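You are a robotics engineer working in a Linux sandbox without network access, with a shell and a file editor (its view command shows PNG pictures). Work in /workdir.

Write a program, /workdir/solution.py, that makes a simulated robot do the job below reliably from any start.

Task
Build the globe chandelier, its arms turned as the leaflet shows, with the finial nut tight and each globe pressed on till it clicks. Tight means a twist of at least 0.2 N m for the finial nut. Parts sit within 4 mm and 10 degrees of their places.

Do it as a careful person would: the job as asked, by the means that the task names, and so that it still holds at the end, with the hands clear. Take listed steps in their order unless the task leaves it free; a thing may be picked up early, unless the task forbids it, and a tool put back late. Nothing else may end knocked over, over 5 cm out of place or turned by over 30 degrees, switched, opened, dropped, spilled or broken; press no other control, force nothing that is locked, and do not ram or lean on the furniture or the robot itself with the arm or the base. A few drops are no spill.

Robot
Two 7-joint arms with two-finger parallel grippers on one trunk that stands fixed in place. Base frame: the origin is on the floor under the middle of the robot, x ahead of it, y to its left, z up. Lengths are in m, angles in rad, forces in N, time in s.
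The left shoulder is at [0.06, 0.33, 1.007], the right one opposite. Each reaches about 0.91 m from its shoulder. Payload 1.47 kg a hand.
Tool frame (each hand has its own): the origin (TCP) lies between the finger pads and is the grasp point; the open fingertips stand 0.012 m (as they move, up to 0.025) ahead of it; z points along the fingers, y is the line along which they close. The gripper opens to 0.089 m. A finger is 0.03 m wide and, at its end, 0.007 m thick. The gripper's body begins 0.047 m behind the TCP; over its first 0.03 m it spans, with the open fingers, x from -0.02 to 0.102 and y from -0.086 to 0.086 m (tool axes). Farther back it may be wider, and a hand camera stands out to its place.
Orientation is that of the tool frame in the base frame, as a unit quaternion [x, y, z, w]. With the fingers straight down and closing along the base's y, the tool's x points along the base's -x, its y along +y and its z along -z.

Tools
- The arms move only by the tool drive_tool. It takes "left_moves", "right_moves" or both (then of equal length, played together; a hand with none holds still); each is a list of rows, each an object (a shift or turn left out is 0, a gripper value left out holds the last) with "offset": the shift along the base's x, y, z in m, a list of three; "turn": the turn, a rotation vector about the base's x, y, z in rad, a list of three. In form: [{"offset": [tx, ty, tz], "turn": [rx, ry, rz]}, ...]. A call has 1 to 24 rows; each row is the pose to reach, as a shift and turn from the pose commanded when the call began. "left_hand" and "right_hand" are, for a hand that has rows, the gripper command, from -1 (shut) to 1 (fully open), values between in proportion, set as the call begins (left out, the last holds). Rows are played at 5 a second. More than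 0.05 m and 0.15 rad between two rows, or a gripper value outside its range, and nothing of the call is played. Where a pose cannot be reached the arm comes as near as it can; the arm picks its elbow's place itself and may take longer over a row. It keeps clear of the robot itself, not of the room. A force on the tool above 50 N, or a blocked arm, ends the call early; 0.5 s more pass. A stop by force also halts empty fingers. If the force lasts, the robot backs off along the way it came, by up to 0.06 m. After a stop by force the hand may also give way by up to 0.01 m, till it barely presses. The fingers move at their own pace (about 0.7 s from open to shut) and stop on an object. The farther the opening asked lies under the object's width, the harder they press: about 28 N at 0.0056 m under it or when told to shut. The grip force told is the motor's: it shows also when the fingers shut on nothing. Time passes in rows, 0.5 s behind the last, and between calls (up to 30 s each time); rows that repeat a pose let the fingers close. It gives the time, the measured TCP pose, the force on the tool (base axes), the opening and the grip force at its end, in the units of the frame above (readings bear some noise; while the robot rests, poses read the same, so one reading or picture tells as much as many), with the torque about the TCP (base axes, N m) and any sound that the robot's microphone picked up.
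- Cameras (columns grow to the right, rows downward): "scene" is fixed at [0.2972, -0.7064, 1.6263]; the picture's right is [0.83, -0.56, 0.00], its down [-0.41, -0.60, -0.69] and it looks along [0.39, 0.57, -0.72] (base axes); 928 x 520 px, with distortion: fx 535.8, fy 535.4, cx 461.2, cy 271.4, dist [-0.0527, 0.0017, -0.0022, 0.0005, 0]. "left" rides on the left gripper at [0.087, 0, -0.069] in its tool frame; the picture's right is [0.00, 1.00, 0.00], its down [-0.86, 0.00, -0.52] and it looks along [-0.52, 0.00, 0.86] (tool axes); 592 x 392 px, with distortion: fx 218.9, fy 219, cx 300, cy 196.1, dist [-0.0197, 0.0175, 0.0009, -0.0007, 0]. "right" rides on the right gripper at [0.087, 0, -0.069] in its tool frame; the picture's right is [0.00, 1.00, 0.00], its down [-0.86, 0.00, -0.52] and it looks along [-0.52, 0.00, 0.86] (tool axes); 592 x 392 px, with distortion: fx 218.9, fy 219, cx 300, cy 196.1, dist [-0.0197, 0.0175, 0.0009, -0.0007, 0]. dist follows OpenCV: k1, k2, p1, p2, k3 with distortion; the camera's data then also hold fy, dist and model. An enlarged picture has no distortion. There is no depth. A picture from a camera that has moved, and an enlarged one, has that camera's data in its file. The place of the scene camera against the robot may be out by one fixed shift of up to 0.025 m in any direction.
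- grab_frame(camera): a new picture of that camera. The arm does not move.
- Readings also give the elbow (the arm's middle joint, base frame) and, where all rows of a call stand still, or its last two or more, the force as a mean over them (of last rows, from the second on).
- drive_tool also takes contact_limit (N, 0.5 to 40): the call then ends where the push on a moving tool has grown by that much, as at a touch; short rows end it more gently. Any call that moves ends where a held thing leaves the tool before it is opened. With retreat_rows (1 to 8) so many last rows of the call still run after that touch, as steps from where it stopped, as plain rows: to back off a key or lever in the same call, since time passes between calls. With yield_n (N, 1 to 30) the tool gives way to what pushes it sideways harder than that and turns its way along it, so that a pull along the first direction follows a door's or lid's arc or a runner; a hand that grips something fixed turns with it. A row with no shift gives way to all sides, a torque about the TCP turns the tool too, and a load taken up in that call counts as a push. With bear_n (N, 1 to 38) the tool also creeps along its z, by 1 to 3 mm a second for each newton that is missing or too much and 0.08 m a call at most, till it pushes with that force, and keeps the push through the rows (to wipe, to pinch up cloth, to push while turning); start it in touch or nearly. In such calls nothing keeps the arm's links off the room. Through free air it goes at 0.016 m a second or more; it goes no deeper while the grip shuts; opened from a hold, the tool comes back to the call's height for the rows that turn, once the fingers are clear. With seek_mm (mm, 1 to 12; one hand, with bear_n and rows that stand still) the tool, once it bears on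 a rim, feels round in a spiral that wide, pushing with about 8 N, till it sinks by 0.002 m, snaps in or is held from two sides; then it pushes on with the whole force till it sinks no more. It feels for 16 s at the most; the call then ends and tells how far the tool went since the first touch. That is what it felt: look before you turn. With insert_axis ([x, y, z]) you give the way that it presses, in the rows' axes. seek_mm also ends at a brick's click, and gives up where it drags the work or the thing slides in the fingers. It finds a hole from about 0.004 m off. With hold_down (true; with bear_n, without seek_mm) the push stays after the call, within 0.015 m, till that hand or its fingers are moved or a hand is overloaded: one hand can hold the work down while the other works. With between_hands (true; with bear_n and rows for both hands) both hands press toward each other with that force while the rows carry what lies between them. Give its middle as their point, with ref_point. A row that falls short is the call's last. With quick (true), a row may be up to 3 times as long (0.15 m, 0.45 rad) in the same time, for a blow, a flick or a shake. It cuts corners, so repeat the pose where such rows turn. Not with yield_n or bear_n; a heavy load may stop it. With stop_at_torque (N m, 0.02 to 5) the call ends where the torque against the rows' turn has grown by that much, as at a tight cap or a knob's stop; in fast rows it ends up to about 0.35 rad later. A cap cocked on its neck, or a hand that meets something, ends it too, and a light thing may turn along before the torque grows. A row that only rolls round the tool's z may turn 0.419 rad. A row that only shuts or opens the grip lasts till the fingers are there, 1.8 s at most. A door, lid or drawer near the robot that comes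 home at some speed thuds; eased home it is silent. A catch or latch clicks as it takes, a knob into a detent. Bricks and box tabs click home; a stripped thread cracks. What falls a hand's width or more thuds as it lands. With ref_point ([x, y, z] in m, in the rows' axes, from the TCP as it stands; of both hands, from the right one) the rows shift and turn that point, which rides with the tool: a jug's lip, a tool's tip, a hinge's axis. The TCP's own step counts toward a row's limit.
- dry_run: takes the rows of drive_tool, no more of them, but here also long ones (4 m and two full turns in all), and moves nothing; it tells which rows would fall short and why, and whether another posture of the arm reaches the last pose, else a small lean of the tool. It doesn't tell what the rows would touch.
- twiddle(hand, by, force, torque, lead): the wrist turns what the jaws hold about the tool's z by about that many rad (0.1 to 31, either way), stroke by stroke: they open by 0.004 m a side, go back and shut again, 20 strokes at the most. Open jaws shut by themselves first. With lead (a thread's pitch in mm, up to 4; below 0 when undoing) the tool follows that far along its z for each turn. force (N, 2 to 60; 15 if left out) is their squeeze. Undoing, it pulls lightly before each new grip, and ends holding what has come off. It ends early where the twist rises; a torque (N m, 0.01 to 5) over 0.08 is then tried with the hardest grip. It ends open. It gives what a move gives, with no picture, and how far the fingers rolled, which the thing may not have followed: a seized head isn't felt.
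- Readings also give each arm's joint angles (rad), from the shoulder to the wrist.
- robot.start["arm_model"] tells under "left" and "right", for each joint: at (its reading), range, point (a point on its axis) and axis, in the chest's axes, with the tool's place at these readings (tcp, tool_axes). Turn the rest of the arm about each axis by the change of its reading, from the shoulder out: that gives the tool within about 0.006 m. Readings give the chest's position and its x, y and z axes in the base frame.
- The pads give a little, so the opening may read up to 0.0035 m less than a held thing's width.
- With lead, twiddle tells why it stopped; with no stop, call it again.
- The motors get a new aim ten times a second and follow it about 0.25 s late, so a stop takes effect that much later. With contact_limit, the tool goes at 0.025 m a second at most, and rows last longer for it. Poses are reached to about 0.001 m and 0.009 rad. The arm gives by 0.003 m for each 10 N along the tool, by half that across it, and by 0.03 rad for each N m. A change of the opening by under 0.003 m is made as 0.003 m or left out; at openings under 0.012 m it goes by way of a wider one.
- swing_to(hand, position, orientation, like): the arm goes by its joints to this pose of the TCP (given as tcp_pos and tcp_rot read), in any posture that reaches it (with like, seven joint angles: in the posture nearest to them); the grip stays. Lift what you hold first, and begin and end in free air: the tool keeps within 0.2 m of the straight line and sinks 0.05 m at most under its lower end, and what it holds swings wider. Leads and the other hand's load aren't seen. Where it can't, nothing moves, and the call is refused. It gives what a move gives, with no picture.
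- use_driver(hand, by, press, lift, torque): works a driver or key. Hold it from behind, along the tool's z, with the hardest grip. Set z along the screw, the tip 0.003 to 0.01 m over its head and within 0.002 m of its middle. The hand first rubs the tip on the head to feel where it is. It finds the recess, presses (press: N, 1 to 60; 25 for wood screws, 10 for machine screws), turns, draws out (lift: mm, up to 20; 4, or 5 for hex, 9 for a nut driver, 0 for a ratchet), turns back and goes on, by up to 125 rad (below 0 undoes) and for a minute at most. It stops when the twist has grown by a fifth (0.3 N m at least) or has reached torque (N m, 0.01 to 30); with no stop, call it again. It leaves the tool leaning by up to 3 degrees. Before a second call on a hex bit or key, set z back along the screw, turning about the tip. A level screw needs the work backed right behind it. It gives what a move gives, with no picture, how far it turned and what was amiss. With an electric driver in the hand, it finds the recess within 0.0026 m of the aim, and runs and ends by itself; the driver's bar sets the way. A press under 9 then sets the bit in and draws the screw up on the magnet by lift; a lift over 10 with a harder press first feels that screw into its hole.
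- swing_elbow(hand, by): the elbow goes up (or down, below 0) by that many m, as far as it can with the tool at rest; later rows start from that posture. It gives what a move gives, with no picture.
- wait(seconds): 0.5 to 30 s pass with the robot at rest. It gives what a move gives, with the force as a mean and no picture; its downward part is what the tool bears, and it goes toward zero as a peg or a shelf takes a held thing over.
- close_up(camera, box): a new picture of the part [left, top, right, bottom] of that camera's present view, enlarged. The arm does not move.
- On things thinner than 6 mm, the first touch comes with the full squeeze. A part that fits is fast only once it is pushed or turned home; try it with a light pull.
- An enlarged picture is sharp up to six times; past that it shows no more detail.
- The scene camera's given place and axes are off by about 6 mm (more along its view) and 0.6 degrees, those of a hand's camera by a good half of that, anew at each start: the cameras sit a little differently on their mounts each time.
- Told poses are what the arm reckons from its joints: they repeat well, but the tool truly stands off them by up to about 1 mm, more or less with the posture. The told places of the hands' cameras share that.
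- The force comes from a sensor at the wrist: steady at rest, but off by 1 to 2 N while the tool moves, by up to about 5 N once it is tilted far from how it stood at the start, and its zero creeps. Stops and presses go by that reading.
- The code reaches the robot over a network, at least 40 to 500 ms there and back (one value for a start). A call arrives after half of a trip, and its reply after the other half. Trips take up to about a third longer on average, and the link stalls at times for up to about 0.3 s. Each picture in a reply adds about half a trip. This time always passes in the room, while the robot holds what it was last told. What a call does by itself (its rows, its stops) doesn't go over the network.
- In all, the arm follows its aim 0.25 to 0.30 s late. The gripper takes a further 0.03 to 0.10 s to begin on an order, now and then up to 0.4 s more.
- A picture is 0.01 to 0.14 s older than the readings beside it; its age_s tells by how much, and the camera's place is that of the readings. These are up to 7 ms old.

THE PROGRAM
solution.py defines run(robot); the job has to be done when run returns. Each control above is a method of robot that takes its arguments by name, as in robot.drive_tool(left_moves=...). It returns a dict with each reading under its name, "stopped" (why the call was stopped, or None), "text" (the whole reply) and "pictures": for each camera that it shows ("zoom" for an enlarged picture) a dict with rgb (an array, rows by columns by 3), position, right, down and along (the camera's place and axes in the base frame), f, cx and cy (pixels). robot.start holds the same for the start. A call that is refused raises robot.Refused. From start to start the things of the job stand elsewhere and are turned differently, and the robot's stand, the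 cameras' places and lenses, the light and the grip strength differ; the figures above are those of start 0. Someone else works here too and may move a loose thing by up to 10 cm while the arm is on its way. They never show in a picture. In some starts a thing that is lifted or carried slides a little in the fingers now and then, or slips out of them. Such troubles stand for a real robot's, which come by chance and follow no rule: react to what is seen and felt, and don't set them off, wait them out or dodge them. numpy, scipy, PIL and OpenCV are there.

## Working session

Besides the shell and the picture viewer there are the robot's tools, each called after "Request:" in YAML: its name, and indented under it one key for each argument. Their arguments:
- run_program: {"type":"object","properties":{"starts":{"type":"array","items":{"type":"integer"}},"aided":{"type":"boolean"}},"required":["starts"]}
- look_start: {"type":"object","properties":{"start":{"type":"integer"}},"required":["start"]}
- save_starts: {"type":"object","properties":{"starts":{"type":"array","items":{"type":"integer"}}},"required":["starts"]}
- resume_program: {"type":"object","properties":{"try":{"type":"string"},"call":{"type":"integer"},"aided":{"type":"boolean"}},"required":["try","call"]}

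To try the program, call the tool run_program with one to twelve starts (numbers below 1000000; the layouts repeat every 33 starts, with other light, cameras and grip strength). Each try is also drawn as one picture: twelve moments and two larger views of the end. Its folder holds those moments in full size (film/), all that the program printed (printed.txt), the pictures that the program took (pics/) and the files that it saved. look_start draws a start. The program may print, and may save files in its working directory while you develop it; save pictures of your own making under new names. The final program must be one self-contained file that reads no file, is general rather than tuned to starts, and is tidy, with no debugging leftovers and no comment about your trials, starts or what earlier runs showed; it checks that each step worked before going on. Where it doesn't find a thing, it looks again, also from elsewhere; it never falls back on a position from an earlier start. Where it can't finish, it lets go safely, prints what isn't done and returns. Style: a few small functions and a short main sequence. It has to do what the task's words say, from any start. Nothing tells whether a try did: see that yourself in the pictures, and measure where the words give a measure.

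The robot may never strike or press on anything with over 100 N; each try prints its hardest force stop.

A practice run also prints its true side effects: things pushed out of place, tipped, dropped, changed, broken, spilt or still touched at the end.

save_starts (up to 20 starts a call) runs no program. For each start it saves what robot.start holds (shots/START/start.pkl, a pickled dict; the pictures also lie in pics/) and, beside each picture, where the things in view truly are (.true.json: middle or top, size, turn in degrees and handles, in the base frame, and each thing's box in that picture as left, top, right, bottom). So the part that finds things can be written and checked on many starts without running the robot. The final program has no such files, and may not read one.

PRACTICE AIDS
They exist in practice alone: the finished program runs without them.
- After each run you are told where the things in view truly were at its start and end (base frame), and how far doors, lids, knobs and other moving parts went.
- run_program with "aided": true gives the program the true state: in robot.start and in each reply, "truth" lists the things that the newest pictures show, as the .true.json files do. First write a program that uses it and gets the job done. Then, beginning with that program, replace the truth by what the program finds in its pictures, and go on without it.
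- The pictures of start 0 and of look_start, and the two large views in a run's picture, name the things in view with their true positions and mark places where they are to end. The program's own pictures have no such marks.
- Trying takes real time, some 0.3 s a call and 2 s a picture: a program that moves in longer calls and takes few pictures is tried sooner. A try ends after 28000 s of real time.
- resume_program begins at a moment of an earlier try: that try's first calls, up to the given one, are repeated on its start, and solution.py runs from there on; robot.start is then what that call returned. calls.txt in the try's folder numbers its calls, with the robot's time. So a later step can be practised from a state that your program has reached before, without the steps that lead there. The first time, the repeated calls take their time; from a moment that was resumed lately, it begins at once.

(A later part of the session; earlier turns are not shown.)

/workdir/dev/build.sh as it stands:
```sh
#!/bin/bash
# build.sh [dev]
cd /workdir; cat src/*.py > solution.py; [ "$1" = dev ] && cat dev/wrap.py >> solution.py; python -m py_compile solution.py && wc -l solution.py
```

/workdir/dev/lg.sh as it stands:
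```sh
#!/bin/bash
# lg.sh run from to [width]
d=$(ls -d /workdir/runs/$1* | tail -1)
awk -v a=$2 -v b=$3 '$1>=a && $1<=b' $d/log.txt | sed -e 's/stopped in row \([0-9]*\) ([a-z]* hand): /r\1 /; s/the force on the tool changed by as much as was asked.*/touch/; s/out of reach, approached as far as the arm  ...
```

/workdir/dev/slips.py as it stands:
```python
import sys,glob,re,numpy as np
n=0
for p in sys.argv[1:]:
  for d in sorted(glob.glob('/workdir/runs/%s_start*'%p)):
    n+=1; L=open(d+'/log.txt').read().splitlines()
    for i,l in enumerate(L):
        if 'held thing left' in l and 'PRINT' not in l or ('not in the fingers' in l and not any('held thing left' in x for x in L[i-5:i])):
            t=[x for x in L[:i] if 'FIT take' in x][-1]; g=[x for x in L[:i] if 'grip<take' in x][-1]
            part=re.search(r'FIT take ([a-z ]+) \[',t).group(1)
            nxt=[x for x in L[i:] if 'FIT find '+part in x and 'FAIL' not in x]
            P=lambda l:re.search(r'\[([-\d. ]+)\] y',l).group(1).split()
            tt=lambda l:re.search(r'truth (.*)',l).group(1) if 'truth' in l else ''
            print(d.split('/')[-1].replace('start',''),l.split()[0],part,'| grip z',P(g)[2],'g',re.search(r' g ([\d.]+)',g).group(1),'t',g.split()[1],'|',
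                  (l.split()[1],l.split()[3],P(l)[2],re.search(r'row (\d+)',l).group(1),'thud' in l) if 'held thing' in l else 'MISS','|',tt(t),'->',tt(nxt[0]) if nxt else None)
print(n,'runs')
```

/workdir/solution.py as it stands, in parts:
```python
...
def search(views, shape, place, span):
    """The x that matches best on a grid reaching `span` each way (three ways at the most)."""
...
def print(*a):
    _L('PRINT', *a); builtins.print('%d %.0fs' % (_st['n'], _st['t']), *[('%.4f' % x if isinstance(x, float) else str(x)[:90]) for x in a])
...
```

Request:
run_program:
  starts: [20011,30029,40037,50053,60077,70099,80111,90127,100153,110183,120199,130211]
  aided: true

```text
start 20011: the program ran to its end; ended at 1174 s after 579 calls; force stops 0; side effects: none; picture: runs/032_start20011/film.png
truly, at the start (base frame, m): chandelier stem middle [0.705, 0.043, 0.835], turned -83.0 degrees; long brass arm middle [0.682, 0.301, 0.76], turned -4.0 degrees; spacer sleeve middle [0.66, -0.475, 0.755], turned -110.0 degrees; medium brass arm middle [0.755, 0.429, 0.76], turned 32.0 degrees; spacer sleeve middle [0.597, -0.407, 0.755], turned -99.0 degrees; short brass arm middle [0.71, 0.196, 0.76], turned -12.0 degrees; opal globe middle [0.567, -0.25, 0.775], turned -90.0 degrees; opal globe middle [0.654, -0.25, 0.775], turned -90.0 degrees; opal globe middle [0.739, -0.25, 0.775], turned -90.0 degrees; opal globe middle [0.568, -0.334, 0.775], turned -98.0 degrees; opal globe middle [0.654, -0.335, 0.775], turned -90.0 degrees; opal globe middle [0.739, -0.335, 0.775], turned -90.0 degrees; finial nut middle [0.817, -0.444, 0.753], turned -109.0 degrees
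truly, at the end (base frame, m): chandelier stem middle [0.582, -0.048, 0.835], turned -80.0 degrees; long brass arm middle [0.582, -0.048, 0.82], turned -81.0 degrees; spacer sleeve middle [0.582, -0.049, 0.835], turned -90.0 degrees; medium brass arm middle [0.582, -0.049, 0.87], turned -21.0 degrees; short brass arm middle [0.582, -0.048, 0.92], turned 38.0 degrees; opal globe middle [0.558, 0.1, 0.849], turned 140.0 degrees; opal globe middle [0.606, -0.197, 0.849], turned -80.0 degrees; opal globe middle [0.475, -0.007, 0.899], turned 161.0 degrees; opal globe middle [0.689, -0.091, 0.899], turned -28.0 degrees; opal globe middle [0.519, -0.098, 0.949], turned -124.0 degrees; opal globe middle [0.645, 0.001, 0.949], turned 35.0 degrees; finial nut middle [0.582, -0.048, 0.933], turned -120.0 degrees
258 442s Trying again: the finial nut is not in the fingers.
291 672s The finial nut is tight at 0.33 N m.
577 1169s The chandelier is built, and every globe has clicked.

start 30029: the program ran to its end; ended at 916 s after 536 calls; force stops 0; side effects: none; picture: runs/032_start30029/film.png
truly, at the start (base frame, m): chandelier stem middle [0.682, 0.014, 0.835], turned -73.0 degrees; long brass arm middle [0.686, 0.304, 0.76], turned -4.0 degrees; spacer sleeve middle [0.559, -0.4, 0.755], turned -81.0 degrees; medium brass arm middle [0.689, 0.386, 0.76], turned 2.0 degrees; spacer sleeve middle [0.63, -0.454, 0.755], turned -72.0 degrees; short brass arm middle [0.634, 0.207, 0.76], turned 14.0 degrees; opal globe middle [0.569, -0.25, 0.775], turned -90.0 degrees; opal globe middle [0.654, -0.25, 0.775], turned -90.0 degrees; opal globe middle [0.739, -0.25, 0.775], turned -90.0 degrees; opal globe middle [0.569, -0.335, 0.775], turned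 -90.0 degrees; opal globe middle [0.654, -0.335, 0.775], turned -90.0 degrees; opal globe middle [0.739, -0.335, 0.775], turned -90.0 degrees; finial nut middle [0.736, -0.425, 0.753], turned -57.0 degrees
truly, at the end (base frame, m): chandelier stem middle [0.576, -0.048, 0.835], turned -79.0 degrees; long brass arm middle [0.576, -0.048, 0.82], turned -79.0 degrees; medium brass arm middle [0.576, -0.048, 0.87], turned -18.0 degrees; spacer sleeve middle [0.576, -0.048, 0.835], turned -68.0 degrees; short brass arm middle [0.576, -0.048, 0.92], turned -138.0 degrees; opal globe middle [0.547, 0.1, 0.849], turned 132.0 degrees; opal globe middle [0.605, -0.195, 0.849], turned -78.0 degrees; opal globe middle [0.467, -0.011, 0.899], turned 163.0 degrees; opal globe middle [0.685, -0.084, 0.899], turned 42.0 degrees; opal globe middle [0.635, 0.006, 0.949], turned 43.0 degrees
253 507s The finial nut is tight at 0.33 N m.
534 912s The chandelier is built, and every globe has clicked.

start 40037: the program ran to its end; ended at 1137 s after 547 calls; force stops 0; side effects: none; picture: runs/032_start40037/film.png
truly, at the start (base frame, m): chandelier stem middle [0.749, 0.024, 0.835], turned -99.0 degrees; long brass arm middle [0.69, 0.315, 0.76], turned -2.0 degrees; spacer sleeve middle [0.574, -0.417, 0.755], turned -75.0 degrees; medium brass arm middle [0.721, 0.409, 0.76], turned 6.0 degrees; spacer sleeve middle [0.665, -0.438, 0.755], turned -115.0 degrees; short brass arm middle [0.735, 0.211, 0.76], turned 20.0 degrees; opal globe middle [0.569, -0.25, 0.775], turned -90.0 degrees; opal globe middle [0.654, -0.25, 0.775], turned -90.0 degrees; opal globe middle [0.739, -0.25, 0.775], turned -90.0 degrees; opal globe middle [0.569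, -0.335, 0.775], turned -90.0 degrees; opal globe middle [0.654, -0.335, 0.775], turned -90.0 degrees; opal globe middle [0.739, -0.335, 0.775], turned -90.0 degrees; finial nut middle [0.737, -0.427, 0.753], turned -53.0 degrees
truly, at the end (base frame, m): chandelier stem middle [0.575, -0.05, 0.835], turned -80.0 degrees; long brass arm middle [0.575, -0.051, 0.82], turned -81.0 degrees; spacer sleeve middle [0.576, -0.051, 0.885], turned -66.0 degrees; medium brass arm middle [0.575, -0.05, 0.87], turned -21.0 degrees; spacer sleeve middle [0.575, -0.051, 0.835], turned -161.0 degrees; short brass arm middle [0.575, -0.05, 0.92], turned 37.0 degrees; opal globe middle [0.551, 0.097, 0.849], turned 134.0 degrees; opal globe middle [0.6, -0.199, 0.849], turned -81.0 degrees; opal globe middle [0.468, -0.01, 0.899], turned -170.0 degrees; opal globe middle [0.683, -0.091, 0.899], turned 39.0 degrees; opal globe middle [0.512, -0.099, 0.949], turned -125.0 degrees; opal globe middle [0.639, -0.002, 0.949], turned 70.0 degrees; finial nut middle [0.575, -0.05, 0.933], turned -66.0 degrees
73 124s Trying again: the long arm is not where it should be.
262 638s The finial nut is tight at 0.33 N m.
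545 1132s The chandelier is built, and every globe has clicked.

start 50053: the program ran to its end; ended at 1159 s after 552 calls; force stops 0; side effects: none; picture: runs/032_start50053/film.png
truly, at the start (base frame, m): chandelier stem middle [0.741, 0.039, 0.835], turned -91.0 degrees; long brass arm middle [0.717, 0.296, 0.76], turned -2.0 degrees; spacer sleeve middle [0.556, -0.449, 0.755], turned -90.0 degrees; medium brass arm middle [0.633, 0.408, 0.76], turned 2.0 degrees; spacer sleeve middle [0.647, -0.447, 0.755], turned -69.0 degrees; short brass arm middle [0.701, 0.202, 0.76], turned -17.0 degrees; opal globe middle [0.568, -0.251, 0.775], turned -91.0 degrees; opal globe middle [0.654, -0.25, 0.775], turned -90.0 degrees; opal globe middle [0.739, -0.25, 0.775], turned -90.0 degrees; opal globe middle [0.569, -0.335, 0.775], turned -90.0 degrees; opal globe middle [0.654, -0.335, 0.775], turned -90.0 degrees; opal globe middle [0.739, -0.335, 0.775], turned -90.0 degrees; finial nut middle [0.755, -0.46, 0.753], turned -109.0 degrees
truly, at the end (base frame, m): chandelier stem middle [0.572, -0.05, 0.835], turned -81.0 degrees; long brass arm middle [0.572, -0.05, 0.82], turned -81.0 degrees; spacer sleeve middle [0.573, -0.05, 0.885], turned -82.0 degrees; medium brass arm middle [0.572, -0.05, 0.87], turned -22.0 degrees; spacer sleeve middle [0.572, -0.05, 0.835], turned -67.0 degrees; short brass arm middle [0.572, -0.05, 0.92], turned 37.0 degrees; opal globe middle [0.548, 0.098, 0.849], turned 129.0 degrees; opal globe middle [0.596, -0.198, 0.849], turned -81.0 degrees; opal globe middle [0.466, -0.007, 0.899], turned 161.0 degrees; opal globe middle [0.679, -0.093, 0.899], turned -21.0 degrees; opal globe middle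 [0.509, -0.099, 0.949], turned 175.0 degrees; opal globe middle [0.636, -0.002, 0.949], turned 41.0 degrees; finial nut middle [0.572, -0.05, 0.933], turned -136.0 degrees
266 659s The finial nut is tight at 0.29 N m.
550 1154s The chandelier is built, and every globe has clicked.

start 60077: the program ran to its end; ended at 1114 s after 543 calls; force stops 0; side effects: none; picture: runs/032_start60077/film.png
truly, at the start (base frame, m): chandelier stem middle [0.711, -0.037, 0.835], turned -96.0 degrees; long brass arm middle [0.709, 0.313, 0.76], turned -5.0 degrees; spacer sleeve middle [0.585, -0.429, 0.755], turned -95.0 degrees; medium brass arm middle [0.641, 0.418, 0.76], turned 13.0 degrees; spacer sleeve middle [0.702, -0.409, 0.755], turned -94.0 degrees; short brass arm middle [0.68, 0.228, 0.76], turned 8.0 degrees; opal globe middle [0.569, -0.25, 0.775], turned -90.0 degrees; opal globe middle [0.654, -0.25, 0.775], turned -90.0 degrees; opal globe middle [0.739, -0.25, 0.775], turned -90.0 degrees; opal globe middle [0.569, -0.335, 0.775], turned -90.0 degrees; opal globe middle [0.654, -0.335, 0.775], turned -90.0 degrees; opal globe middle [0.739, -0.335, 0.775], turned -90.0 degrees; finial nut middle [0.7, -0.457, 0.753], turned -105.0 degrees
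truly, at the end (base frame, m): chandelier stem middle [0.572, -0.048, 0.835], turned -80.0 degrees; long brass arm middle [0.573, -0.048, 0.82], turned -80.0 degrees; medium brass arm middle [0.572, -0.048, 0.87], turned -20.0 degrees; short brass arm middle [0.573, -0.048, 0.92], turned 39.0 degrees; opal globe middle [0.546, 0.099, 0.849], turned 130.0 degrees; opal globe middle [0.599, -0.196, 0.849], turned -81.0 degrees; opal globe middle [0.465, -0.008, 0.899], turned 160.0 degrees; opal globe middle [0.68, -0.089, 0.899], turned -21.0 degrees; opal globe middle [0.511, -0.099, 0.949], turned -125.0 degrees; opal globe middle [0.635, 0.002, 0.949], turned 39.0 degrees
252 596s The finial nut is tight at 0.33 N m.
541 1109s The chandelier is built, and every globe has clicked.

start 70099: the program ran to its end; ended at 929 s after 542 calls; force stops 0; side effects: none; picture: runs/032_start70099/film.png
truly, at the start (base frame, m): chandelier stem middle [0.7, 0.038, 0.835], turned -102.0 degrees; long brass arm middle [0.697, 0.312, 0.76], turned 4.0 degrees; spacer sleeve middle [0.582, -0.442, 0.755], turned -81.0 degrees; medium brass arm middle [0.661, 0.413, 0.76], turned -12.0 degrees; spacer sleeve middle [0.665, -0.412, 0.755], turned -59.0 degrees; short brass arm middle [0.707, 0.227, 0.76], turned 12.0 degrees; opal globe middle [0.569, -0.25, 0.775], turned -90.0 degrees; opal globe middle [0.654, -0.25, 0.775], turned -90.0 degrees; opal globe middle [0.739, -0.25, 0.775], turned -90.0 degrees; opal globe middle [0.569, -0.335, 0.775], turned -90.0 degrees; opal globe middle [0.654, -0.335, 0.775], turned -90.0 degrees; opal globe middle [0.739, -0.335, 0.775], turned -90.0 degrees; finial nut middle [0.738, -0.427, 0.753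], turned -117.0 degrees
truly, at the end (base frame, m): chandelier stem middle [0.587, -0.043, 0.835], turned -79.0 degrees; long brass arm middle [0.587, -0.043, 0.82], turned -79.0 degrees; medium brass arm middle [0.587, -0.043, 0.87], turned -19.0 degrees; short brass arm middle [0.587, -0.043, 0.92], turned 40.0 degrees; opal globe middle [0.559, 0.105, 0.849], turned 138.0 degrees; opal globe middle [0.615, -0.19, 0.849], turned -79.0 degrees; opal globe middle [0.478, -0.005, 0.899], turned 162.0 degrees; opal globe middle [0.695, -0.08, 0.899], turned 40.0 degrees; opal globe middle [0.648, 0.009, 0.949], turned 41.0 degrees; finial nut middle [0.587, -0.043, 0.933], turned -123.0 degrees
256 510s The finial nut is tight at 0.33 N m.
539 924s The chandelier is built, and every globe has clicked.

start 80111: the program ran to its end; ended at 1157 s after 562 calls; force stops 0; side effects: none; picture: runs/032_start80111/film.png
truly, at the start (base frame, m): chandelier stem middle [0.699, 0.019, 0.835], turned -95.0 degrees; long brass arm middle [0.705, 0.31, 0.76], turned -6.0 degrees; spacer sleeve middle [0.528, -0.449, 0.755], turned -89.0 degrees; medium brass arm middle [0.758, 0.4, 0.76], turned -7.0 degrees; spacer sleeve middle [0.645, -0.455, 0.755], turned -82.0 degrees; short brass arm middle [0.677, 0.15, 0.76], turned 8.0 degrees; opal globe middle [0.569, -0.25, 0.775], turned -90.0 degrees; opal globe middle [0.654, -0.25, 0.775], turned -90.0 degrees; opal globe middle [0.739, -0.25, 0.775], turned -90.0 degrees; opal globe middle [0.57, -0.336, 0.775], turned -88.0 degrees; opal globe middle [0.654, -0.335, 0.775], turned -90.0 degrees; opal globe middle [0.739, -0.335, 0.775], turned -90.0 degrees; finial nut middle [0.846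, -0.364, 0.753], turned -82.0 degrees
truly, at the end (base frame, m): chandelier stem middle [0.58, -0.047, 0.835], turned -80.0 degrees; long brass arm middle [0.58, -0.047, 0.82], turned -81.0 degrees; spacer sleeve middle [0.581, -0.047, 0.885], turned -141.0 degrees; medium brass arm middle [0.58, -0.047, 0.87], turned -21.0 degrees; spacer sleeve middle [0.58, -0.047, 0.835], turned -67.0 degrees; short brass arm middle [0.58, -0.047, 0.92], turned -143.0 degrees; opal globe middle [0.557, 0.102, 0.849], turned 130.0 degrees; opal globe middle [0.604, -0.195, 0.849], turned -80.0 degrees; opal globe middle [0.473, -0.005, 0.899], turned 161.0 degrees; opal globe middle [0.687, -0.088, 0.899], turned 11.0 degrees; opal globe middle [0.644, 0.002, 0.949], turned 39.0 degrees; finial nut middle [0.58, -0.047, 0.933], turned -94.0 degrees
277 681s The finial nut is tight at 0.29 N m.
560 1151s The chandelier is built, and every globe has clicked.

start 90127: the program ran to its end; ended at 1068 s after 559 calls; force stops 0; side effects: none; picture: runs/032_start90127/film.png
truly, at the start (base frame, m): chandelier stem middle [0.694, 0.026, 0.835], turned -72.0 degrees; long brass arm middle [0.752, 0.324, 0.76], turned -1.0 degrees; spacer sleeve middle [0.571, -0.409, 0.755], turned -77.0 degrees; medium brass arm middle [0.656, 0.418, 0.76], turned 16.0 degrees; spacer sleeve middle [0.645, -0.401, 0.755], turned -95.0 degrees; short brass arm middle [0.763, 0.199, 0.76], turned 14.0 degrees; opal globe middle [0.569, -0.25, 0.775], turned -90.0 degrees; opal globe middle [0.654, -0.249, 0.775], turned -97.0 degrees; opal globe middle [0.739, -0.25, 0.775], turned -90.0 degrees; opal globe middle [0.569, -0.335, 0.775], turned -90.0 degrees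; opal globe middle [0.654, -0.335, 0.775], turned -90.0 degrees; opal globe middle [0.739, -0.335, 0.775], turned -90.0 degrees; finial nut middle [0.727, -0.427, 0.753], turned -67.0 degrees
truly, at the end (base frame, m): chandelier stem middle [0.567, -0.05, 0.835], turned -80.0 degrees; long brass arm middle [0.567, -0.05, 0.82], turned -79.0 degrees; spacer sleeve middle [0.567, -0.051, 0.885], turned -66.0 degrees; medium brass arm middle [0.567, -0.05, 0.87], turned -22.0 degrees; spacer sleeve middle [0.567, -0.05, 0.835], turned -92.0 degrees; short brass arm middle [0.567, -0.05, 0.92], turned 38.0 degrees; opal globe middle [0.539, 0.097, 0.849], turned 130.0 degrees; opal globe middle [0.595, -0.198, 0.849], turned -87.0 degrees; opal globe middle [0.46, -0.008, 0.899], turned 161.0 degrees; opal globe middle [0.674, -0.093, 0.899], turned -21.0 degrees; opal globe middle [0.63, -0.001, 0.949], turned 40.0 degrees; finial nut middle [0.567, -0.05, 0.933], turned -78.0 degrees
124 196s Trying again: the sleeve is not in the fingers.
274 606s The finial nut is tight at 0.33 N m.
557 1063s The chandelier is built, and every globe has clicked.

start 100153: the program ran to its end; ended at 1017 s after 554 calls; force stops 0; side effects: none; picture: runs/032_start100153/film.png
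truly, at the start (base frame, m): chandelier stem middle [0.734, 0.008, 0.835], turned -76.0 degrees; long brass arm middle [0.723, 0.304, 0.76], turned 4.0 degrees; spacer sleeve middle [0.539, -0.413, 0.755], turned -88.0 degrees; medium brass arm middle [0.719, 0.417, 0.76], turned 6.0 degrees; spacer sleeve middle [0.671, -0.453, 0.755], turned -99.0 degrees; short brass arm middle [0.643, 0.167, 0.76], turned 14.0 degrees; opal globe middle [0.569, -0.25, 0.775], turned -90.0 degrees; opal globe middle [0.654, -0.25, 0.775], turned -90.0 degrees; opal globe middle [0.739, -0.25, 0.775], turned -90.0 degrees; opal globe middle [0.569, -0.335, 0.775], turned -90.0 degrees; opal globe middle [0.654, -0.335, 0.775], turned -90.0 degrees; opal globe middle [0.739, -0.335, 0.775], turned -90.0 degrees; finial nut middle [0.746, -0.422, 0.753], turned -96.0 degrees
truly, at the end (base frame, m): chandelier stem middle [0.579, -0.05, 0.835], turned -81.0 degrees; long brass arm middle [0.579, -0.05, 0.82], turned -80.0 degrees; spacer sleeve middle [0.579, -0.051, 0.885], turned 132.0 degrees; medium brass arm middle [0.578, -0.05, 0.87], turned -21.0 degrees; spacer sleeve middle [0.579, -0.051, 0.835], turned -97.0 degrees; short brass arm middle [0.578, -0.05, 0.92], turned -141.0 degrees; opal globe middle [0.554, 0.098, 0.849], turned 129.0 degrees; opal globe middle [0.604, -0.198, 0.849], turned -81.0 degrees; opal globe middle [0.471, -0.009, 0.899], turned -164.0 degrees; opal globe middle [0.686, -0.091, 0.899], turned 43.0 degrees; opal globe middle [0.517, -0.101, 0.949], turned -126.0 degrees; opal globe middle [0.64, 0.0, 0.949], turned 39.0 degrees; finial nut middle [0.579, -0.05, 0.933], turned -107.0 degrees
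78 123s Trying again: the long arm is not in the fingers.
271 564s The finial nut is tight at 0.33 N m.
553 1014s The chandelier is built, and every globe has clicked.

start 110183: the program ran to its end; ended at 1086 s after 554 calls; force stops 0; side effects: none; picture: runs/032_start110183/film.png
truly, at the start (base frame, m): chandelier stem middle [0.678, -0.025, 0.835], turned -83.0 degrees; long brass arm middle [0.682, 0.314, 0.76], turned -3.0 degrees; spacer sleeve middle [0.599, -0.468, 0.755], turned -80.0 degrees; medium brass arm middle [0.707, 0.43, 0.76], turned -1.0 degrees; spacer sleeve middle [0.685, -0.418, 0.755], turned -102.0 degrees; short brass arm middle [0.708, 0.158, 0.76], turned 29.0 degrees; opal globe middle [0.569, -0.25, 0.775], turned -90.0 degrees; opal globe middle [0.654, -0.25, 0.775], turned -90.0 degrees; opal globe middle [0.739, -0.25, 0.775], turned -90.0 degrees; opal globe middle [0.569, -0.335, 0.775], turned -90.0 degrees; opal globe middle [0.653, -0.335, 0.775], turned -88.0 degrees; opal globe middle [0.739, -0.335, 0.775], turned -90.0 degrees; finial nut middle [0.742, -0.446, 0.753], turned -77.0 degrees
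truly, at the end (base frame, m): chandelier stem middle [0.574, -0.049, 0.835], turned -81.0 degrees; long brass arm middle [0.574, -0.049, 0.82], turned -80.0 degrees; medium brass arm middle [0.574, -0.049, 0.87], turned -20.0 degrees; short brass arm middle [0.574, -0.049, 0.92], turned 40.0 degrees; opal globe middle [0.549, 0.099, 0.849], turned 130.0 degrees; opal globe middle [0.599, -0.197, 0.849], turned -80.0 degrees; opal globe middle [0.466, -0.01, 0.899], turned 161.0 degrees; opal globe middle [0.682, -0.089, 0.899], turned 40.0 degrees; opal globe middle [0.636, 0.002, 0.949], turned 41.0 degrees
163 283s Trying again: the medium arm did not go on.
269 601s The finial nut is tight at 0.33 N m.
552 1081s The chandelier is built, and every globe has clicked.

start 120199: the program ran to its end; ended at 1023 s after 551 calls; force stops 0; side effects: none; picture: runs/032_start120199/film.png
truly, at the start (base frame, m): chandelier stem middle [0.705, 0.043, 0.835], turned -83.0 degrees; long brass arm middle [0.682, 0.301, 0.76], turned -4.0 degrees; spacer sleeve middle [0.66, -0.475, 0.755], turned -110.0 degrees; medium brass arm middle [0.755, 0.429, 0.76], turned 32.0 degrees; spacer sleeve middle [0.597, -0.407, 0.755], turned -99.0 degrees; short brass arm middle [0.71, 0.196, 0.76], turned -12.0 degrees; opal globe middle [0.567, -0.25, 0.775], turned -90.0 degrees; opal globe middle [0.654, -0.25, 0.775], turned -90.0 degrees; opal globe middle [0.739, -0.25, 0.775], turned -90.0 degrees; opal globe middle [0.568, -0.334, 0.775], turned -98.0 degrees; opal globe middle [0.654, -0.335, 0.775], turned -90.0 degrees; opal globe middle [0.739, -0.335, 0.775], turned -90.0 degrees; finial nut middle [0.817, -0.444, 0.753], turned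 -109.0 degrees
truly, at the end (base frame, m): chandelier stem middle [0.574, -0.049, 0.835], turned -81.0 degrees; long brass arm middle [0.574, -0.049, 0.82], turned -81.0 degrees; spacer sleeve middle [0.575, -0.049, 0.835], turned -91.0 degrees; medium brass arm middle [0.574, -0.049, 0.87], turned -22.0 degrees; short brass arm middle [0.574, -0.049, 0.92], turned 37.0 degrees; opal globe middle [0.552, 0.099, 0.849], turned 129.0 degrees; opal globe middle [0.597, -0.197, 0.849], turned -82.0 degrees; opal globe middle [0.467, -0.006, 0.899], turned 160.0 degrees; opal globe middle [0.681, -0.092, 0.899], turned 30.0 degrees; opal globe middle [0.51, -0.097, 0.949], turned -126.0 degrees; opal globe middle [0.638, -0.001, 0.949], turned 39.0 degrees; finial nut middle [0.574, -0.049, 0.933], turned -91.0 degrees
271 592s The finial nut is tight at 0.29 N m.
549 1019s The chandelier is built, and every globe has clicked.

start 130211: the program ran to its end; ended at 1013 s after 533 calls; force stops 0; side effects: none; picture: runs/032_start130211/film.png
truly, at the start (base frame, m): chandelier stem middle [0.721, -0.024, 0.835], turned -90.0 degrees; long brass arm middle [0.719, 0.298, 0.76], turned 3.0 degrees; spacer sleeve middle [0.601, -0.439, 0.755], turned -56.0 degrees; medium brass arm middle [0.713, 0.432, 0.76], turned 2.0 degrees; spacer sleeve middle [0.652, -0.406, 0.755], turned -93.0 degrees; short brass arm middle [0.73, 0.201, 0.76], turned -9.0 degrees; opal globe middle [0.569, -0.25, 0.775], turned -90.0 degrees; opal globe middle [0.654, -0.25, 0.775], turned -90.0 degrees; opal globe middle [0.739, -0.25, 0.775], turned -90.0 degrees; opal globe middle [0.569, -0.335, 0.775], turned -90.0 degrees; opal globe middle [0.654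, -0.335, 0.775], turned -90.0 degrees; opal globe middle [0.739, -0.335, 0.775], turned -90.0 degrees; finial nut middle [0.693, -0.451, 0.753], turned -69.0 degrees
truly, at the end (base frame, m): chandelier stem middle [0.574, -0.05, 0.835], turned -79.0 degrees; long brass arm middle [0.574, -0.05, 0.82], turned -80.0 degrees; medium brass arm middle [0.574, -0.05, 0.87], turned -21.0 degrees; short brass arm middle [0.574, -0.05, 0.92], turned 38.0 degrees; opal globe middle [0.547, 0.098, 0.849], turned 131.0 degrees; opal globe middle [0.601, -0.197, 0.849], turned -79.0 degrees; opal globe middle [0.467, -0.009, 0.899], turned 162.0 degrees; opal globe middle [0.682, -0.091, 0.899], turned 41.0 degrees; opal globe middle [0.511, -0.099, 0.949], turned -124.0 degrees; opal globe middle [0.637, 0.0, 0.949], turned 41.0 degrees; finial nut middle [0.574, -0.05, 0.933], turned -81.0 degrees
254 577s The finial nut is tight at 0.29 N m.
532 1009s The chandelier is built, and every globe has clicked.
```

```bash
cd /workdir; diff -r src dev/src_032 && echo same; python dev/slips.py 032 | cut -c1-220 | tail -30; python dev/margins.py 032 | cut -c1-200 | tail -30
```

```text
same
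032_100153 78 long arm | grip z 0.7688 g 0.0 t 120s | MISS | [0.723, 0.304] z0.740 y4 t0 -> [0.686, 0.241] z0.740 y4 t0
032_20011 258 finial nut | grip z 0.7701 g 0.0 t 439s | MISS | [0.721, -0.432] z0.740 y-110 t0 -> [0.652, -0.437] z0.740 y-109 t0
032_90127 124 sleeve | grip z 0.7761 g 0.0 t 194s | MISS | [0.645, -0.401] z0.740 y-95 t0 -> [0.577, -0.469] z0.740 y-96 t0
12 runs
calibrate stem               n 96 med 0.86 low 0.66(50053:52) 0.66(80111:51) 0.66(80111:54) 0.69(60077:60)
check_hold finial nut        n 12 med 0.95 low 
check_hold globe             n 72 med 0.99 low 
check_hold long arm          n 16 med 0.87 low 
check_hold medium arm        n 20 med 0.79 low 
check_hold short arm         n 13 med 0.82 low 
check_hold sleeve            n 24 med 0.99 low 
find finial nut              n 17 med 1.00 low 
find globe                   n112 med 1.00 low 0.13(20011:448) 0.14(80111:433) 0.15(60077:380) 0.16(20011:417) 0.16(80111:402)
find long arm                n 18 med 0.92 low 0.06(20011:64) 0.07(100153:85) 0.32(100153:87) 0.39(20011:66)
find medium arm              n 12 med 0.93 low 
find short arm               n 12 med 0.92 low 
find sleeve                  n 25 med 0.98 low 
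find stem                    n 12 med 0.94 low 
fit stem                     n 12 med 0.94 low 
seen_on_seat finial nut      n 12 med 0.94 low 
seen_on_seat globe           n 72 med 1.00 low 
seen_on_seat long arm        n 12 med 0.67 low 0.62(20011:96) 0.62(80111:92) 0.63(120199:92) 0.64(130211:97) 0.65(40037:109)
seen_on_seat medium arm      n 14 med 0.74 low 0.67(80111:162) 0.68(50053:151) 0.69(40037:170)
seen_on_seat short arm       n 12 med 0.88 low 
seen_on_seat sleeve          n 24 med 0.80 low 
sight socket                 n 72 med 0.97 low 
sight stem                   n 73 med 0.89 low 
take finial nut              n 17 med 1.00 low 
take globe                   n 72 med 1.00 low 
take long arm                n 14 med 0.91 low 0.00(40037:73)
take medium arm              n 12 med 0.91 low 
take short arm               n 12 med 0.90 low 
take sleeve                  n 25 med 1.00 low 
touch_globe globe            n 72 med 1.00 low 
```

```bash
cd /workdir; dev/lg.sh 032_start110183 148 176 200; echo; dev/lg.sh 032_start20011 247 262 200 | grep -v "FIT find"; echo; dev/lg.sh 032_start40037 64 80 200
```

```text
148 264s l lower<put_on [ 0.5155 -0.0293 0.9626] y-20 l0.2 F [-0.1,0.1,-1.7] T [0.04,0.1,-0.01] g 0.012 q 0.4 0.4 -2.8 
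149 266s l lower<put_on [ 0.5152 -0.0288 0.9451] y-20 l0.2 F [-0.4,-0.2,-2.3] T [0.07,0.07,-0.01] g 0.012 q 0.4 0.4 -2.8 STOP r7 touch
150 268s l lower<put_on [ 0.5152 -0.0291 0.9453] y-20 l0.2 F [-0.1,-0.3,-2.3] T [0.08,0.09,-0.01] g 0.012 q 0.4 0.4 -2.8 STOP r2 touch
152 268s FIT check_hold medium arm [151,152] (0.5717 -0.0501 0.9178 y-20.1 r0.1 p-0.5) q0.78 d [ 0.4 -0.3 1.3] truth [0.574,-0.05] z0.915 y-20 t0
152 268s FIT check_hold medium arm [151,152] (0.5717 -0.0501 0.9178 y-20.1 r0.1 p-0.5) q0.77 d [ 0.6 -0.3 4.5] truth [0.574,-0.05] z0.915 y-20 t0
152 268s FIT check_hold medium arm [151,152] (0.5717 -0.0501 0.9178 y-20.1 r0.1 p-0.5) q0.77 d [ 0.1 -0.3 -1.8] truth [0.574,-0.05] z0.915 y-20 t0
152 268s FIT check_hold medium arm [151,152] (0.5706 -0.0493 0.9063 y-20.0 r0.1 p4.3) q0.18 FAIL d [ 0.5 0.1 -3.9] truth [0.574,-0.05] z0.915 y-20 t0
152 268s FIT check_hold medium arm [151,152] (0.5696 -0.0491 0.9014 y-20.1 r0.2 p6.2) q0.26 FAIL d [ 0.7 -0.1 -5.8] truth [0.574,-0.05] z0.915 y-20 t0
153 270s l ease<lower [ 0.5157 -0.0292 0.946 ] y-20 l0.6 F [-0.8,1.5,-1.0] T [0.11,0.05,0.06] g 0.012 q 0.4 0.4 -2.8 
154 272s l lower<put_on [ 0.5152 -0.0293 0.9452] y-20 l0.4 F [-0.2,-0.2,-1.9] T [0.07,0.08,-0.01] g 0.012 q 0.4 0.4 -2.8 STOP r3 touch
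156 272s FIT check_hold medium arm [155,156] (0.5718 -0.0498 0.9186 y-19.8 r-0.3 p-0.6) q0.76 d [0.1 0.5 1.1] truth [0.574,-0.049] z0.915 y-20 t1
156 272s FIT check_hold medium arm [155,156] (0.5718 -0.0498 0.9186 y-19.8 r-0.3 p-0.6) q0.76 d [0.3 0.5 4.3] truth [0.574,-0.049] z0.915 y-20 t1
156 272s FIT check_hold medium arm [155,156] (0.5718 -0.0498 0.9186 y-19.8 r-0.3 p-0.6) q0.75 d [-0.2 0.5 -2. ] truth [0.574,-0.049] z0.915 y-20 t1
156 272s FIT check_hold medium arm [155,156] (0.5702 -0.0499 0.9071 y-20.2 r-0.2 p4.3) q0.18 FAIL d [ 0. -0. -4.1] truth [0.574,-0.049] z0.915 y-20 t1
156 272s FIT check_hold medium arm [155,156] (0.5691 -0.0492 0.9022 y-20.1 r-0.3 p6.4) q0.25 FAIL d [-0.1 0.2 -6. ] truth [0.574,-0.049] z0.915 y-20 t1
157 275s l ease<lower [ 0.5164 -0.0293 0.9463] y-21 l1.1 F [-0.4,0.7,-1.5] T [0.08,0.04,0.05] g 0.012 q 0.4 0.4 -2.8 
158 276s l lower<put_on [ 0.5159 -0.029 0.9457] y-21 l1.2 F [-0.3,0.0,-2.2] T [0.12,0.09,0.01] g 0.012 q 0.4 0.4 -2.8 STOP r2 touch
160 276s FIT check_hold medium arm [159,160] (0.5720 -0.0502 0.9180 y-20.3 r0.2 p0.3) q0.73 d [ 0.3 -0.4 -0. ] truth [0.574,-0.05] z0.915 y-20 t1
160 276s FIT check_hold medium arm [159,160] (0.5720 -0.0502 0.9180 y-20.3 r0.3 p0.3) q0.73 d [ 0.5 -0.4 3.1] truth [0.574,-0.05] z0.915 y-20 t1
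160 276s FIT check_hold medium arm [159,160] (0.5744 -0.0510 0.9167 y-20.5 r0.3 p-0.5) q0.74 d [ 2.3 -0.3 -4.5] truth [0.574,-0.05] z0.915 y-20 t1
160 276s FIT check_hold medium arm [159,160] (0.5724 -0.0496 0.9054 y-20.3 r0.1 p4.5) q0.20 FAIL d [ 2.1 0.2 -6.2] truth [0.574,-0.05] z0.915 y-20 t1
160 276s FIT check_hold medium arm [159,160] (0.5708 -0.0493 0.9017 y-20.4 r0.2 p6.6) q0.30 FAIL d [ 1.7 -0.1 -6.8] truth [0.574,-0.05] z0.915 y-20 t1
161 279s l ease<lower [ 0.5163 -0.0295 0.9468] y-20 l1.7 F [-1.1,2.2,-1.2] T [0.15,0.11,0.11] g 0.012 q 0.4 0.4 -2.8 
162 280s l lower<put_on [ 0.5158 -0.0298 0.9465] y-20 l1.3 F [-0.2,-0.3,-2.3] T [0.09,0.09,-0.01] g 0.012 q 0.4 0.4 -2.8 STOP r3 touch
163 283s l lower<put_on [ 0.5165 -0.0301 0.9645] y-20 l1.5 F [-0.7,0.1,-2.1] T [0.04,0.04,-0.01] g 0.012 q 0.4 0.4 -2.8 
163 283s PRINT Trying again: the medium arm did not go on.
164 284s l travel<park [ 0.5168 -0.0301 1.0145] y-20 l1.7 F [0.0,-0.5,-1.9] T [0.11,0.11,-0.01] g 0.012 q 0.4 0.4 -2.8 
165 288s l travel<park [0.46 0.36 1.03] y45 l0.2 F [0.3,-0.6,-2.1] T [-0.01,0.13,-0.01] g 0.012 q 0.0 -0.3 -2.4 
166 292s l travel<look_past_load [ 0.6163 -0.017 1.0155] y-20 l0.2 F [0.3,-0.3,-2.1] T [0.07,0.15,-0.01] g 0.012 q 0.4 0.8 -2.9 
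167 294s l travel<look_past_load [ 0.6157 -0.0191 0.976 ] y-20 l0.2 F [0.0,-0.2,-2.3] T [0.07,0.12,-0.01] g 0.012 q 0.4 0.7 -2.9 
169 294s FIT sight stem [168,169] (0.5720 -0.0501 0.7402 y99.7 r-0.0 p-0.0) q0.88 d [-0.1 -0.1 0.2] truth [0.573,-0.049] z0.740 y-81 t0
171 294s FIT check_hold medium arm [170,171] (0.6722 -0.0398 0.9497 y-19.9 r-0.0 p-1.3) q0.76 d [-2.7 0.1 1.7] truth [0.674,-0.039] z0.945 y-20 t1
171 294s FIT check_hold medium arm [170,171] (0.6722 -0.0398 0.9497 y-19.9 r-0.0 p-1.3) q0.74 d [-2.6 0.1 4.7] truth [0.674,-0.039] z0.945 y-20 t1
171 294s FIT check_hold medium arm [170,171] (0.6722 -0.0399 0.9497 y-19.9 r-0.0 p-1.3) q0.76 d [-3. 0.1 -1.3] truth [0.674,-0.039] z0.945 y-20 t1
171 294s FIT check_hold medium arm [170,171] (0.6725 -0.0396 0.9413 y-19.7 r0.1 p1.5) q0.25 FAIL d [-1.7 0.4 -0.7] truth [0.674,-0.039] z0.945 y-20 t1
171 294s FIT check_hold medium arm [170,171] (0.6701 -0.0390 0.9338 y-20.0 r0.0 p5.4) q0.25 FAIL d [-2.9 0.1 -5.4] truth [0.674,-0.039] z0.945 y-20 t1
172 299s l lower<put_on [ 0.517 -0.029 0.9629] y-20 l1.6 F [0.0,-0.1,-2.0] T [0.05,0.12,-0.01] g 0.012 q 0.4 0.4 -2.7 
173 304s l lower<put_on [ 0.5158 -0.0291 0.8894] y-20 l1.7 F [-1.5,1.7,-2.1] T [0.08,0.12,0.06] g 0.012 q 0.4 0.5 -2.7 STOP r20 touch
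174 306s l lower<put_on [ 0.5158 -0.0289 0.8798] y-20 l1.6 F [0.2,-0.2,-2.0] T [0.1,0.13,0.0] g 0.012 q 0.4 0.5 -2.7 STOP r4 touch
175 307s l lower<put_on [ 0.5159 -0.0289 0.8796] y-20 l1.6 F [-0.3,0.3,-1.6] T [0.14,0.11,0.03] g 0.012 q 0.4 0.5 -2.7 STOP r1 touch
176 308s l grip<release [ 0.5162 -0.0301 0.8793] y-21 l1.6 F [0.0,-0.3,-0.2] T [0.03,0.0,-0.01] g 0.0355 q 0.4 0.5 -2.7 

247 424s SPOT finial nut ['0.718 -0.430 0']
249 427s r grip<release [ 0.6005 -0.3299 1.0302] y-20 l0.1 F [-0.3,-0.1,-0.4] T [0.01,-0.06,-0.01] g 0.0499 q 0.1 0.2 -2.8 
250 430s r travel<take [ 0.7069 -0.4499 1.0148] y-90 l0.3 F [-0.4,0.0,-0.2] T [-0.01,-0.07,0.0] g 0.0499 q -0.0 0.8 -1.8 
251 431s r travel<take [ 0.7219 -0.4519 0.8502] y-90 l0.2 F [0.0,-0.7,0.2] T [0.09,-0.01,0.0] g 0.0499 q 0.0 0.9 -1.9 
252 431s FIT take finial nut [252] (0.7208 -0.4316 0.7414 y-90.0 r0.0 p0.0) q1.00 d [-0.7 -0.8 1. ] truth [0.721,-0.432] z0.740 y-110 t0
253 433s r grip<take [ 0.7211 -0.4523 0.8496] y-90 l0.2 F [-0.3,-0.4,-0.4] T [0.04,-0.05,-0.01] g 0.0381 q 0.0 0.9 -1.9 
254 435s r take<pick_up [ 0.7211 -0.4311 0.8196] y-90 l0.0 F [-0.7,-0.1,0.0] T [0.0,-0.11,0.0] g 0.0381 q 0.0 0.9 -1.8 
255 438s r take<pick_up [ 0.7206 -0.4317 0.7698] y-90 l0.2 F [0.0,-0.3,-0.6] T [0.04,-0.02,0.0] g 0.0381 q 0.0 0.9 -1.9 
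256 439s r grip<take [ 0.7207 -0.4315 0.7701] y-90 l0.0 F [-0.3,-0.1,0.0] T [0.01,-0.05,-0.01] g 0.0 q 0.0 0.9 -1.9 
257 441s r grip<release [ 0.7207 -0.4315 0.7702] y-90 l0.0 F [-0.3,-0.1,-0.2] T [0.01,-0.06,0.0] g 0.0504 q 0.0 0.9 -1.9 
258 442s r take<pick_up [ 0.7205 -0.4324 0.8499] y-90 l0.2 F [0.2,-0.3,-0.4] T [0.03,0.03,0.0] g 0.0504 q 0.0 0.8 -1.8 
258 442s PRINT Trying again: the finial nut is not in the fingers.
259 444s r travel<park [ 0.7089 -0.4309 1.015 ] y-90 l0.2 F [-0.2,-0.1,-0.8] T [0.03,-0.06,0.0] g 0.0504 q -0.0 0.8 -1.8 
260 447s r travel<park [ 0.4603 -0.3596 1.0303] y-45 l0.3 F [-0.1,-0.6,-0.2] T [0.08,-0.04,0.0] g 0.0504 q 0.2 -0.3 -2.4 
261 448s r grip<release [ 0.4608 -0.3603 1.0299] y-45 l0.1 F [0.0,-0.1,-0.4] T [0.01,-0.01,0.0] g 0.0888 q 0.2 -0.3 -2.4 
262 451s r travel<sightings [ 0.6001 -0.3305 1.0305] y-20 l0.1 F [-0.3,-0.2,-0.3] T [0.02,-0.05,-0.01] g 0.0888 q 0.2 0.2 -2.8 

64 112s l grip<release [0.4599 0.3598 1.03 ] y45 l0.3 F [0.1,0.0,-0.1] T [0.0,0.02,0.01] g 0.0884 q -0.0 -0.3 -2.4 
65 114s l travel<sightings [0.6002 0.3301 1.0294] y20 l0.5 F [-0.1,0.1,0.0] T [-0.02,-0.01,0.0] g 0.0884 q 0.0 0.2 -2.8 
66 114s SPOT long arm ['0.692 0.316 -3','0.708 0.408 6','0.756 0.412 6','0.836 0.312 0']
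68 114s FIT find long arm [67,68] (0.6894 0.3151 0.7413 y-1.8 r0.0 p-0.0) q0.93 d [-2.5 -1. 1.3] truth [0.69,0.315] z0.740 y-2 t0
68 114s FIT find long arm [67,68] (0.6899 0.3106 0.7400 y-1.8 r-0.0 p-0.0) q0.50 d [-1.8 -5.5 -0. ] truth [0.69,0.315] z0.740 y-2 t0
68 114s FIT find long arm [67,68] (0.6901 0.3188 0.7400 y-1.7 r-0.0 p-0.0) q0.49 d [-2. 2.7 0. ] truth [0.69,0.315] z0.740 y-2 t0
68 114s FIT find long arm [67,68] (0.6904 0.3145 0.7389 y-1.8 r0.0 p-0.0) q0.68 d [-1.5 -1.6 -1.1] truth [0.69,0.315] z0.740 y-2 t0
69 120s l grip<release [0.6001 0.3304 1.03 ] y20 l0.4 F [0.0,-0.3,-0.1] T [0.04,0.0,0.0] g 0.036 q 0.0 0.2 -2.8 
70 122s l travel<take [0.6294 0.3178 1.0144] y-2 l0.3 F [0.1,0.1,0.0] T [-0.01,0.02,0.0] g 0.036 q -0.3 0.3 -3.1 
71 124s l travel<take [0.6295 0.316 0.8494] y-2 l0.2 F [0.1,-0.2,0.3] T [0.01,0.02,0.01] g 0.036 q -0.3 0.5 -3.0 
73 124s FIT take long arm [72,73] (0.6846 0.3254 0.7413 y1.8 r0.0 p-0.0) q0.00 FAIL d [-5.1 10.2 -0. ] truth [0.74,0.35] z0.740 y-2 t0
73 124s PRINT Trying again: the long arm is not where it should be.
74 127s l travel<park [0.6294 0.316 1.0149] y-2 l0.2 F [0.0,-0.2,-0.3] T [0.02,0.01,0.0] g 0.036 q -0.3 0.3 -3.1 
75 130s l travel<park [0.4599 0.3598 1.0303] y45 l0.3 F [0.1,0.0,0.3] T [0.0,0.01,0.01] g 0.036 q -0.4 -0.3 -2.5 
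76 131s l swing<park [0.4598 0.3601 1.03 ] y45 l0.3 F [0.1,0.2,0.1] T [-0.03,0.02,0.01] g 0.036 q -0.0 -0.3 -2.4 
77 133s l grip<release [0.4599 0.36 1.0301] y45 l0.3 F [0.2,-0.2,0.1] T [0.03,0.03,0.01] g 0.0887 q -0.0 -0.3 -2.4 
78 135s l travel<sightings [0.6007 0.3294 1.0302] y20 l0.5 F [0.3,-0.3,0.4] T [0.04,0.02,0.0] g 0.0887 q 0.0 0.2 -2.8 
79 135s SPOT long arm ['0.744 0.350 -3','0.756 0.412 6','0.708 0.408 6']
```

```bash
cd /workdir; dev/build.sh; cp solution.py dev/solution_033.py; grep -n "truth\|open(\|pickle\|_L(\|EXP" solution.py; python - <<'E'
import os, re, random
used={int(re.search(r'start(\d+)',d).group(1)) for d in os.listdir('runs') if 'start' in d}|{int(d) for d in os.listdir('shots') if d.isdigit()}
last={n%33 for n in [20011,30029,40037,50053,60077,70099,80111,90127,100153,110183,120199,130211]}
random.seed(33); res=[r for r in range(33) if r not in last]; random.shuffle(res); res+= [13, 20]
out=[33*random.randrange(4000,30000)+r for r in res]; assert not set(out)&used
print(out[:12]); print(out[12:24])
E
```

```text
1085 solution.py
[692378, 668451, 188860, 935526, 788997, 927711, 864305, 592797, 435297, 477460, 732817, 958970]
[868788, 397596, 258800, 192583, 477301, 439581, 362714, 203620, 942816, 527628, 265201, 838682]
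```

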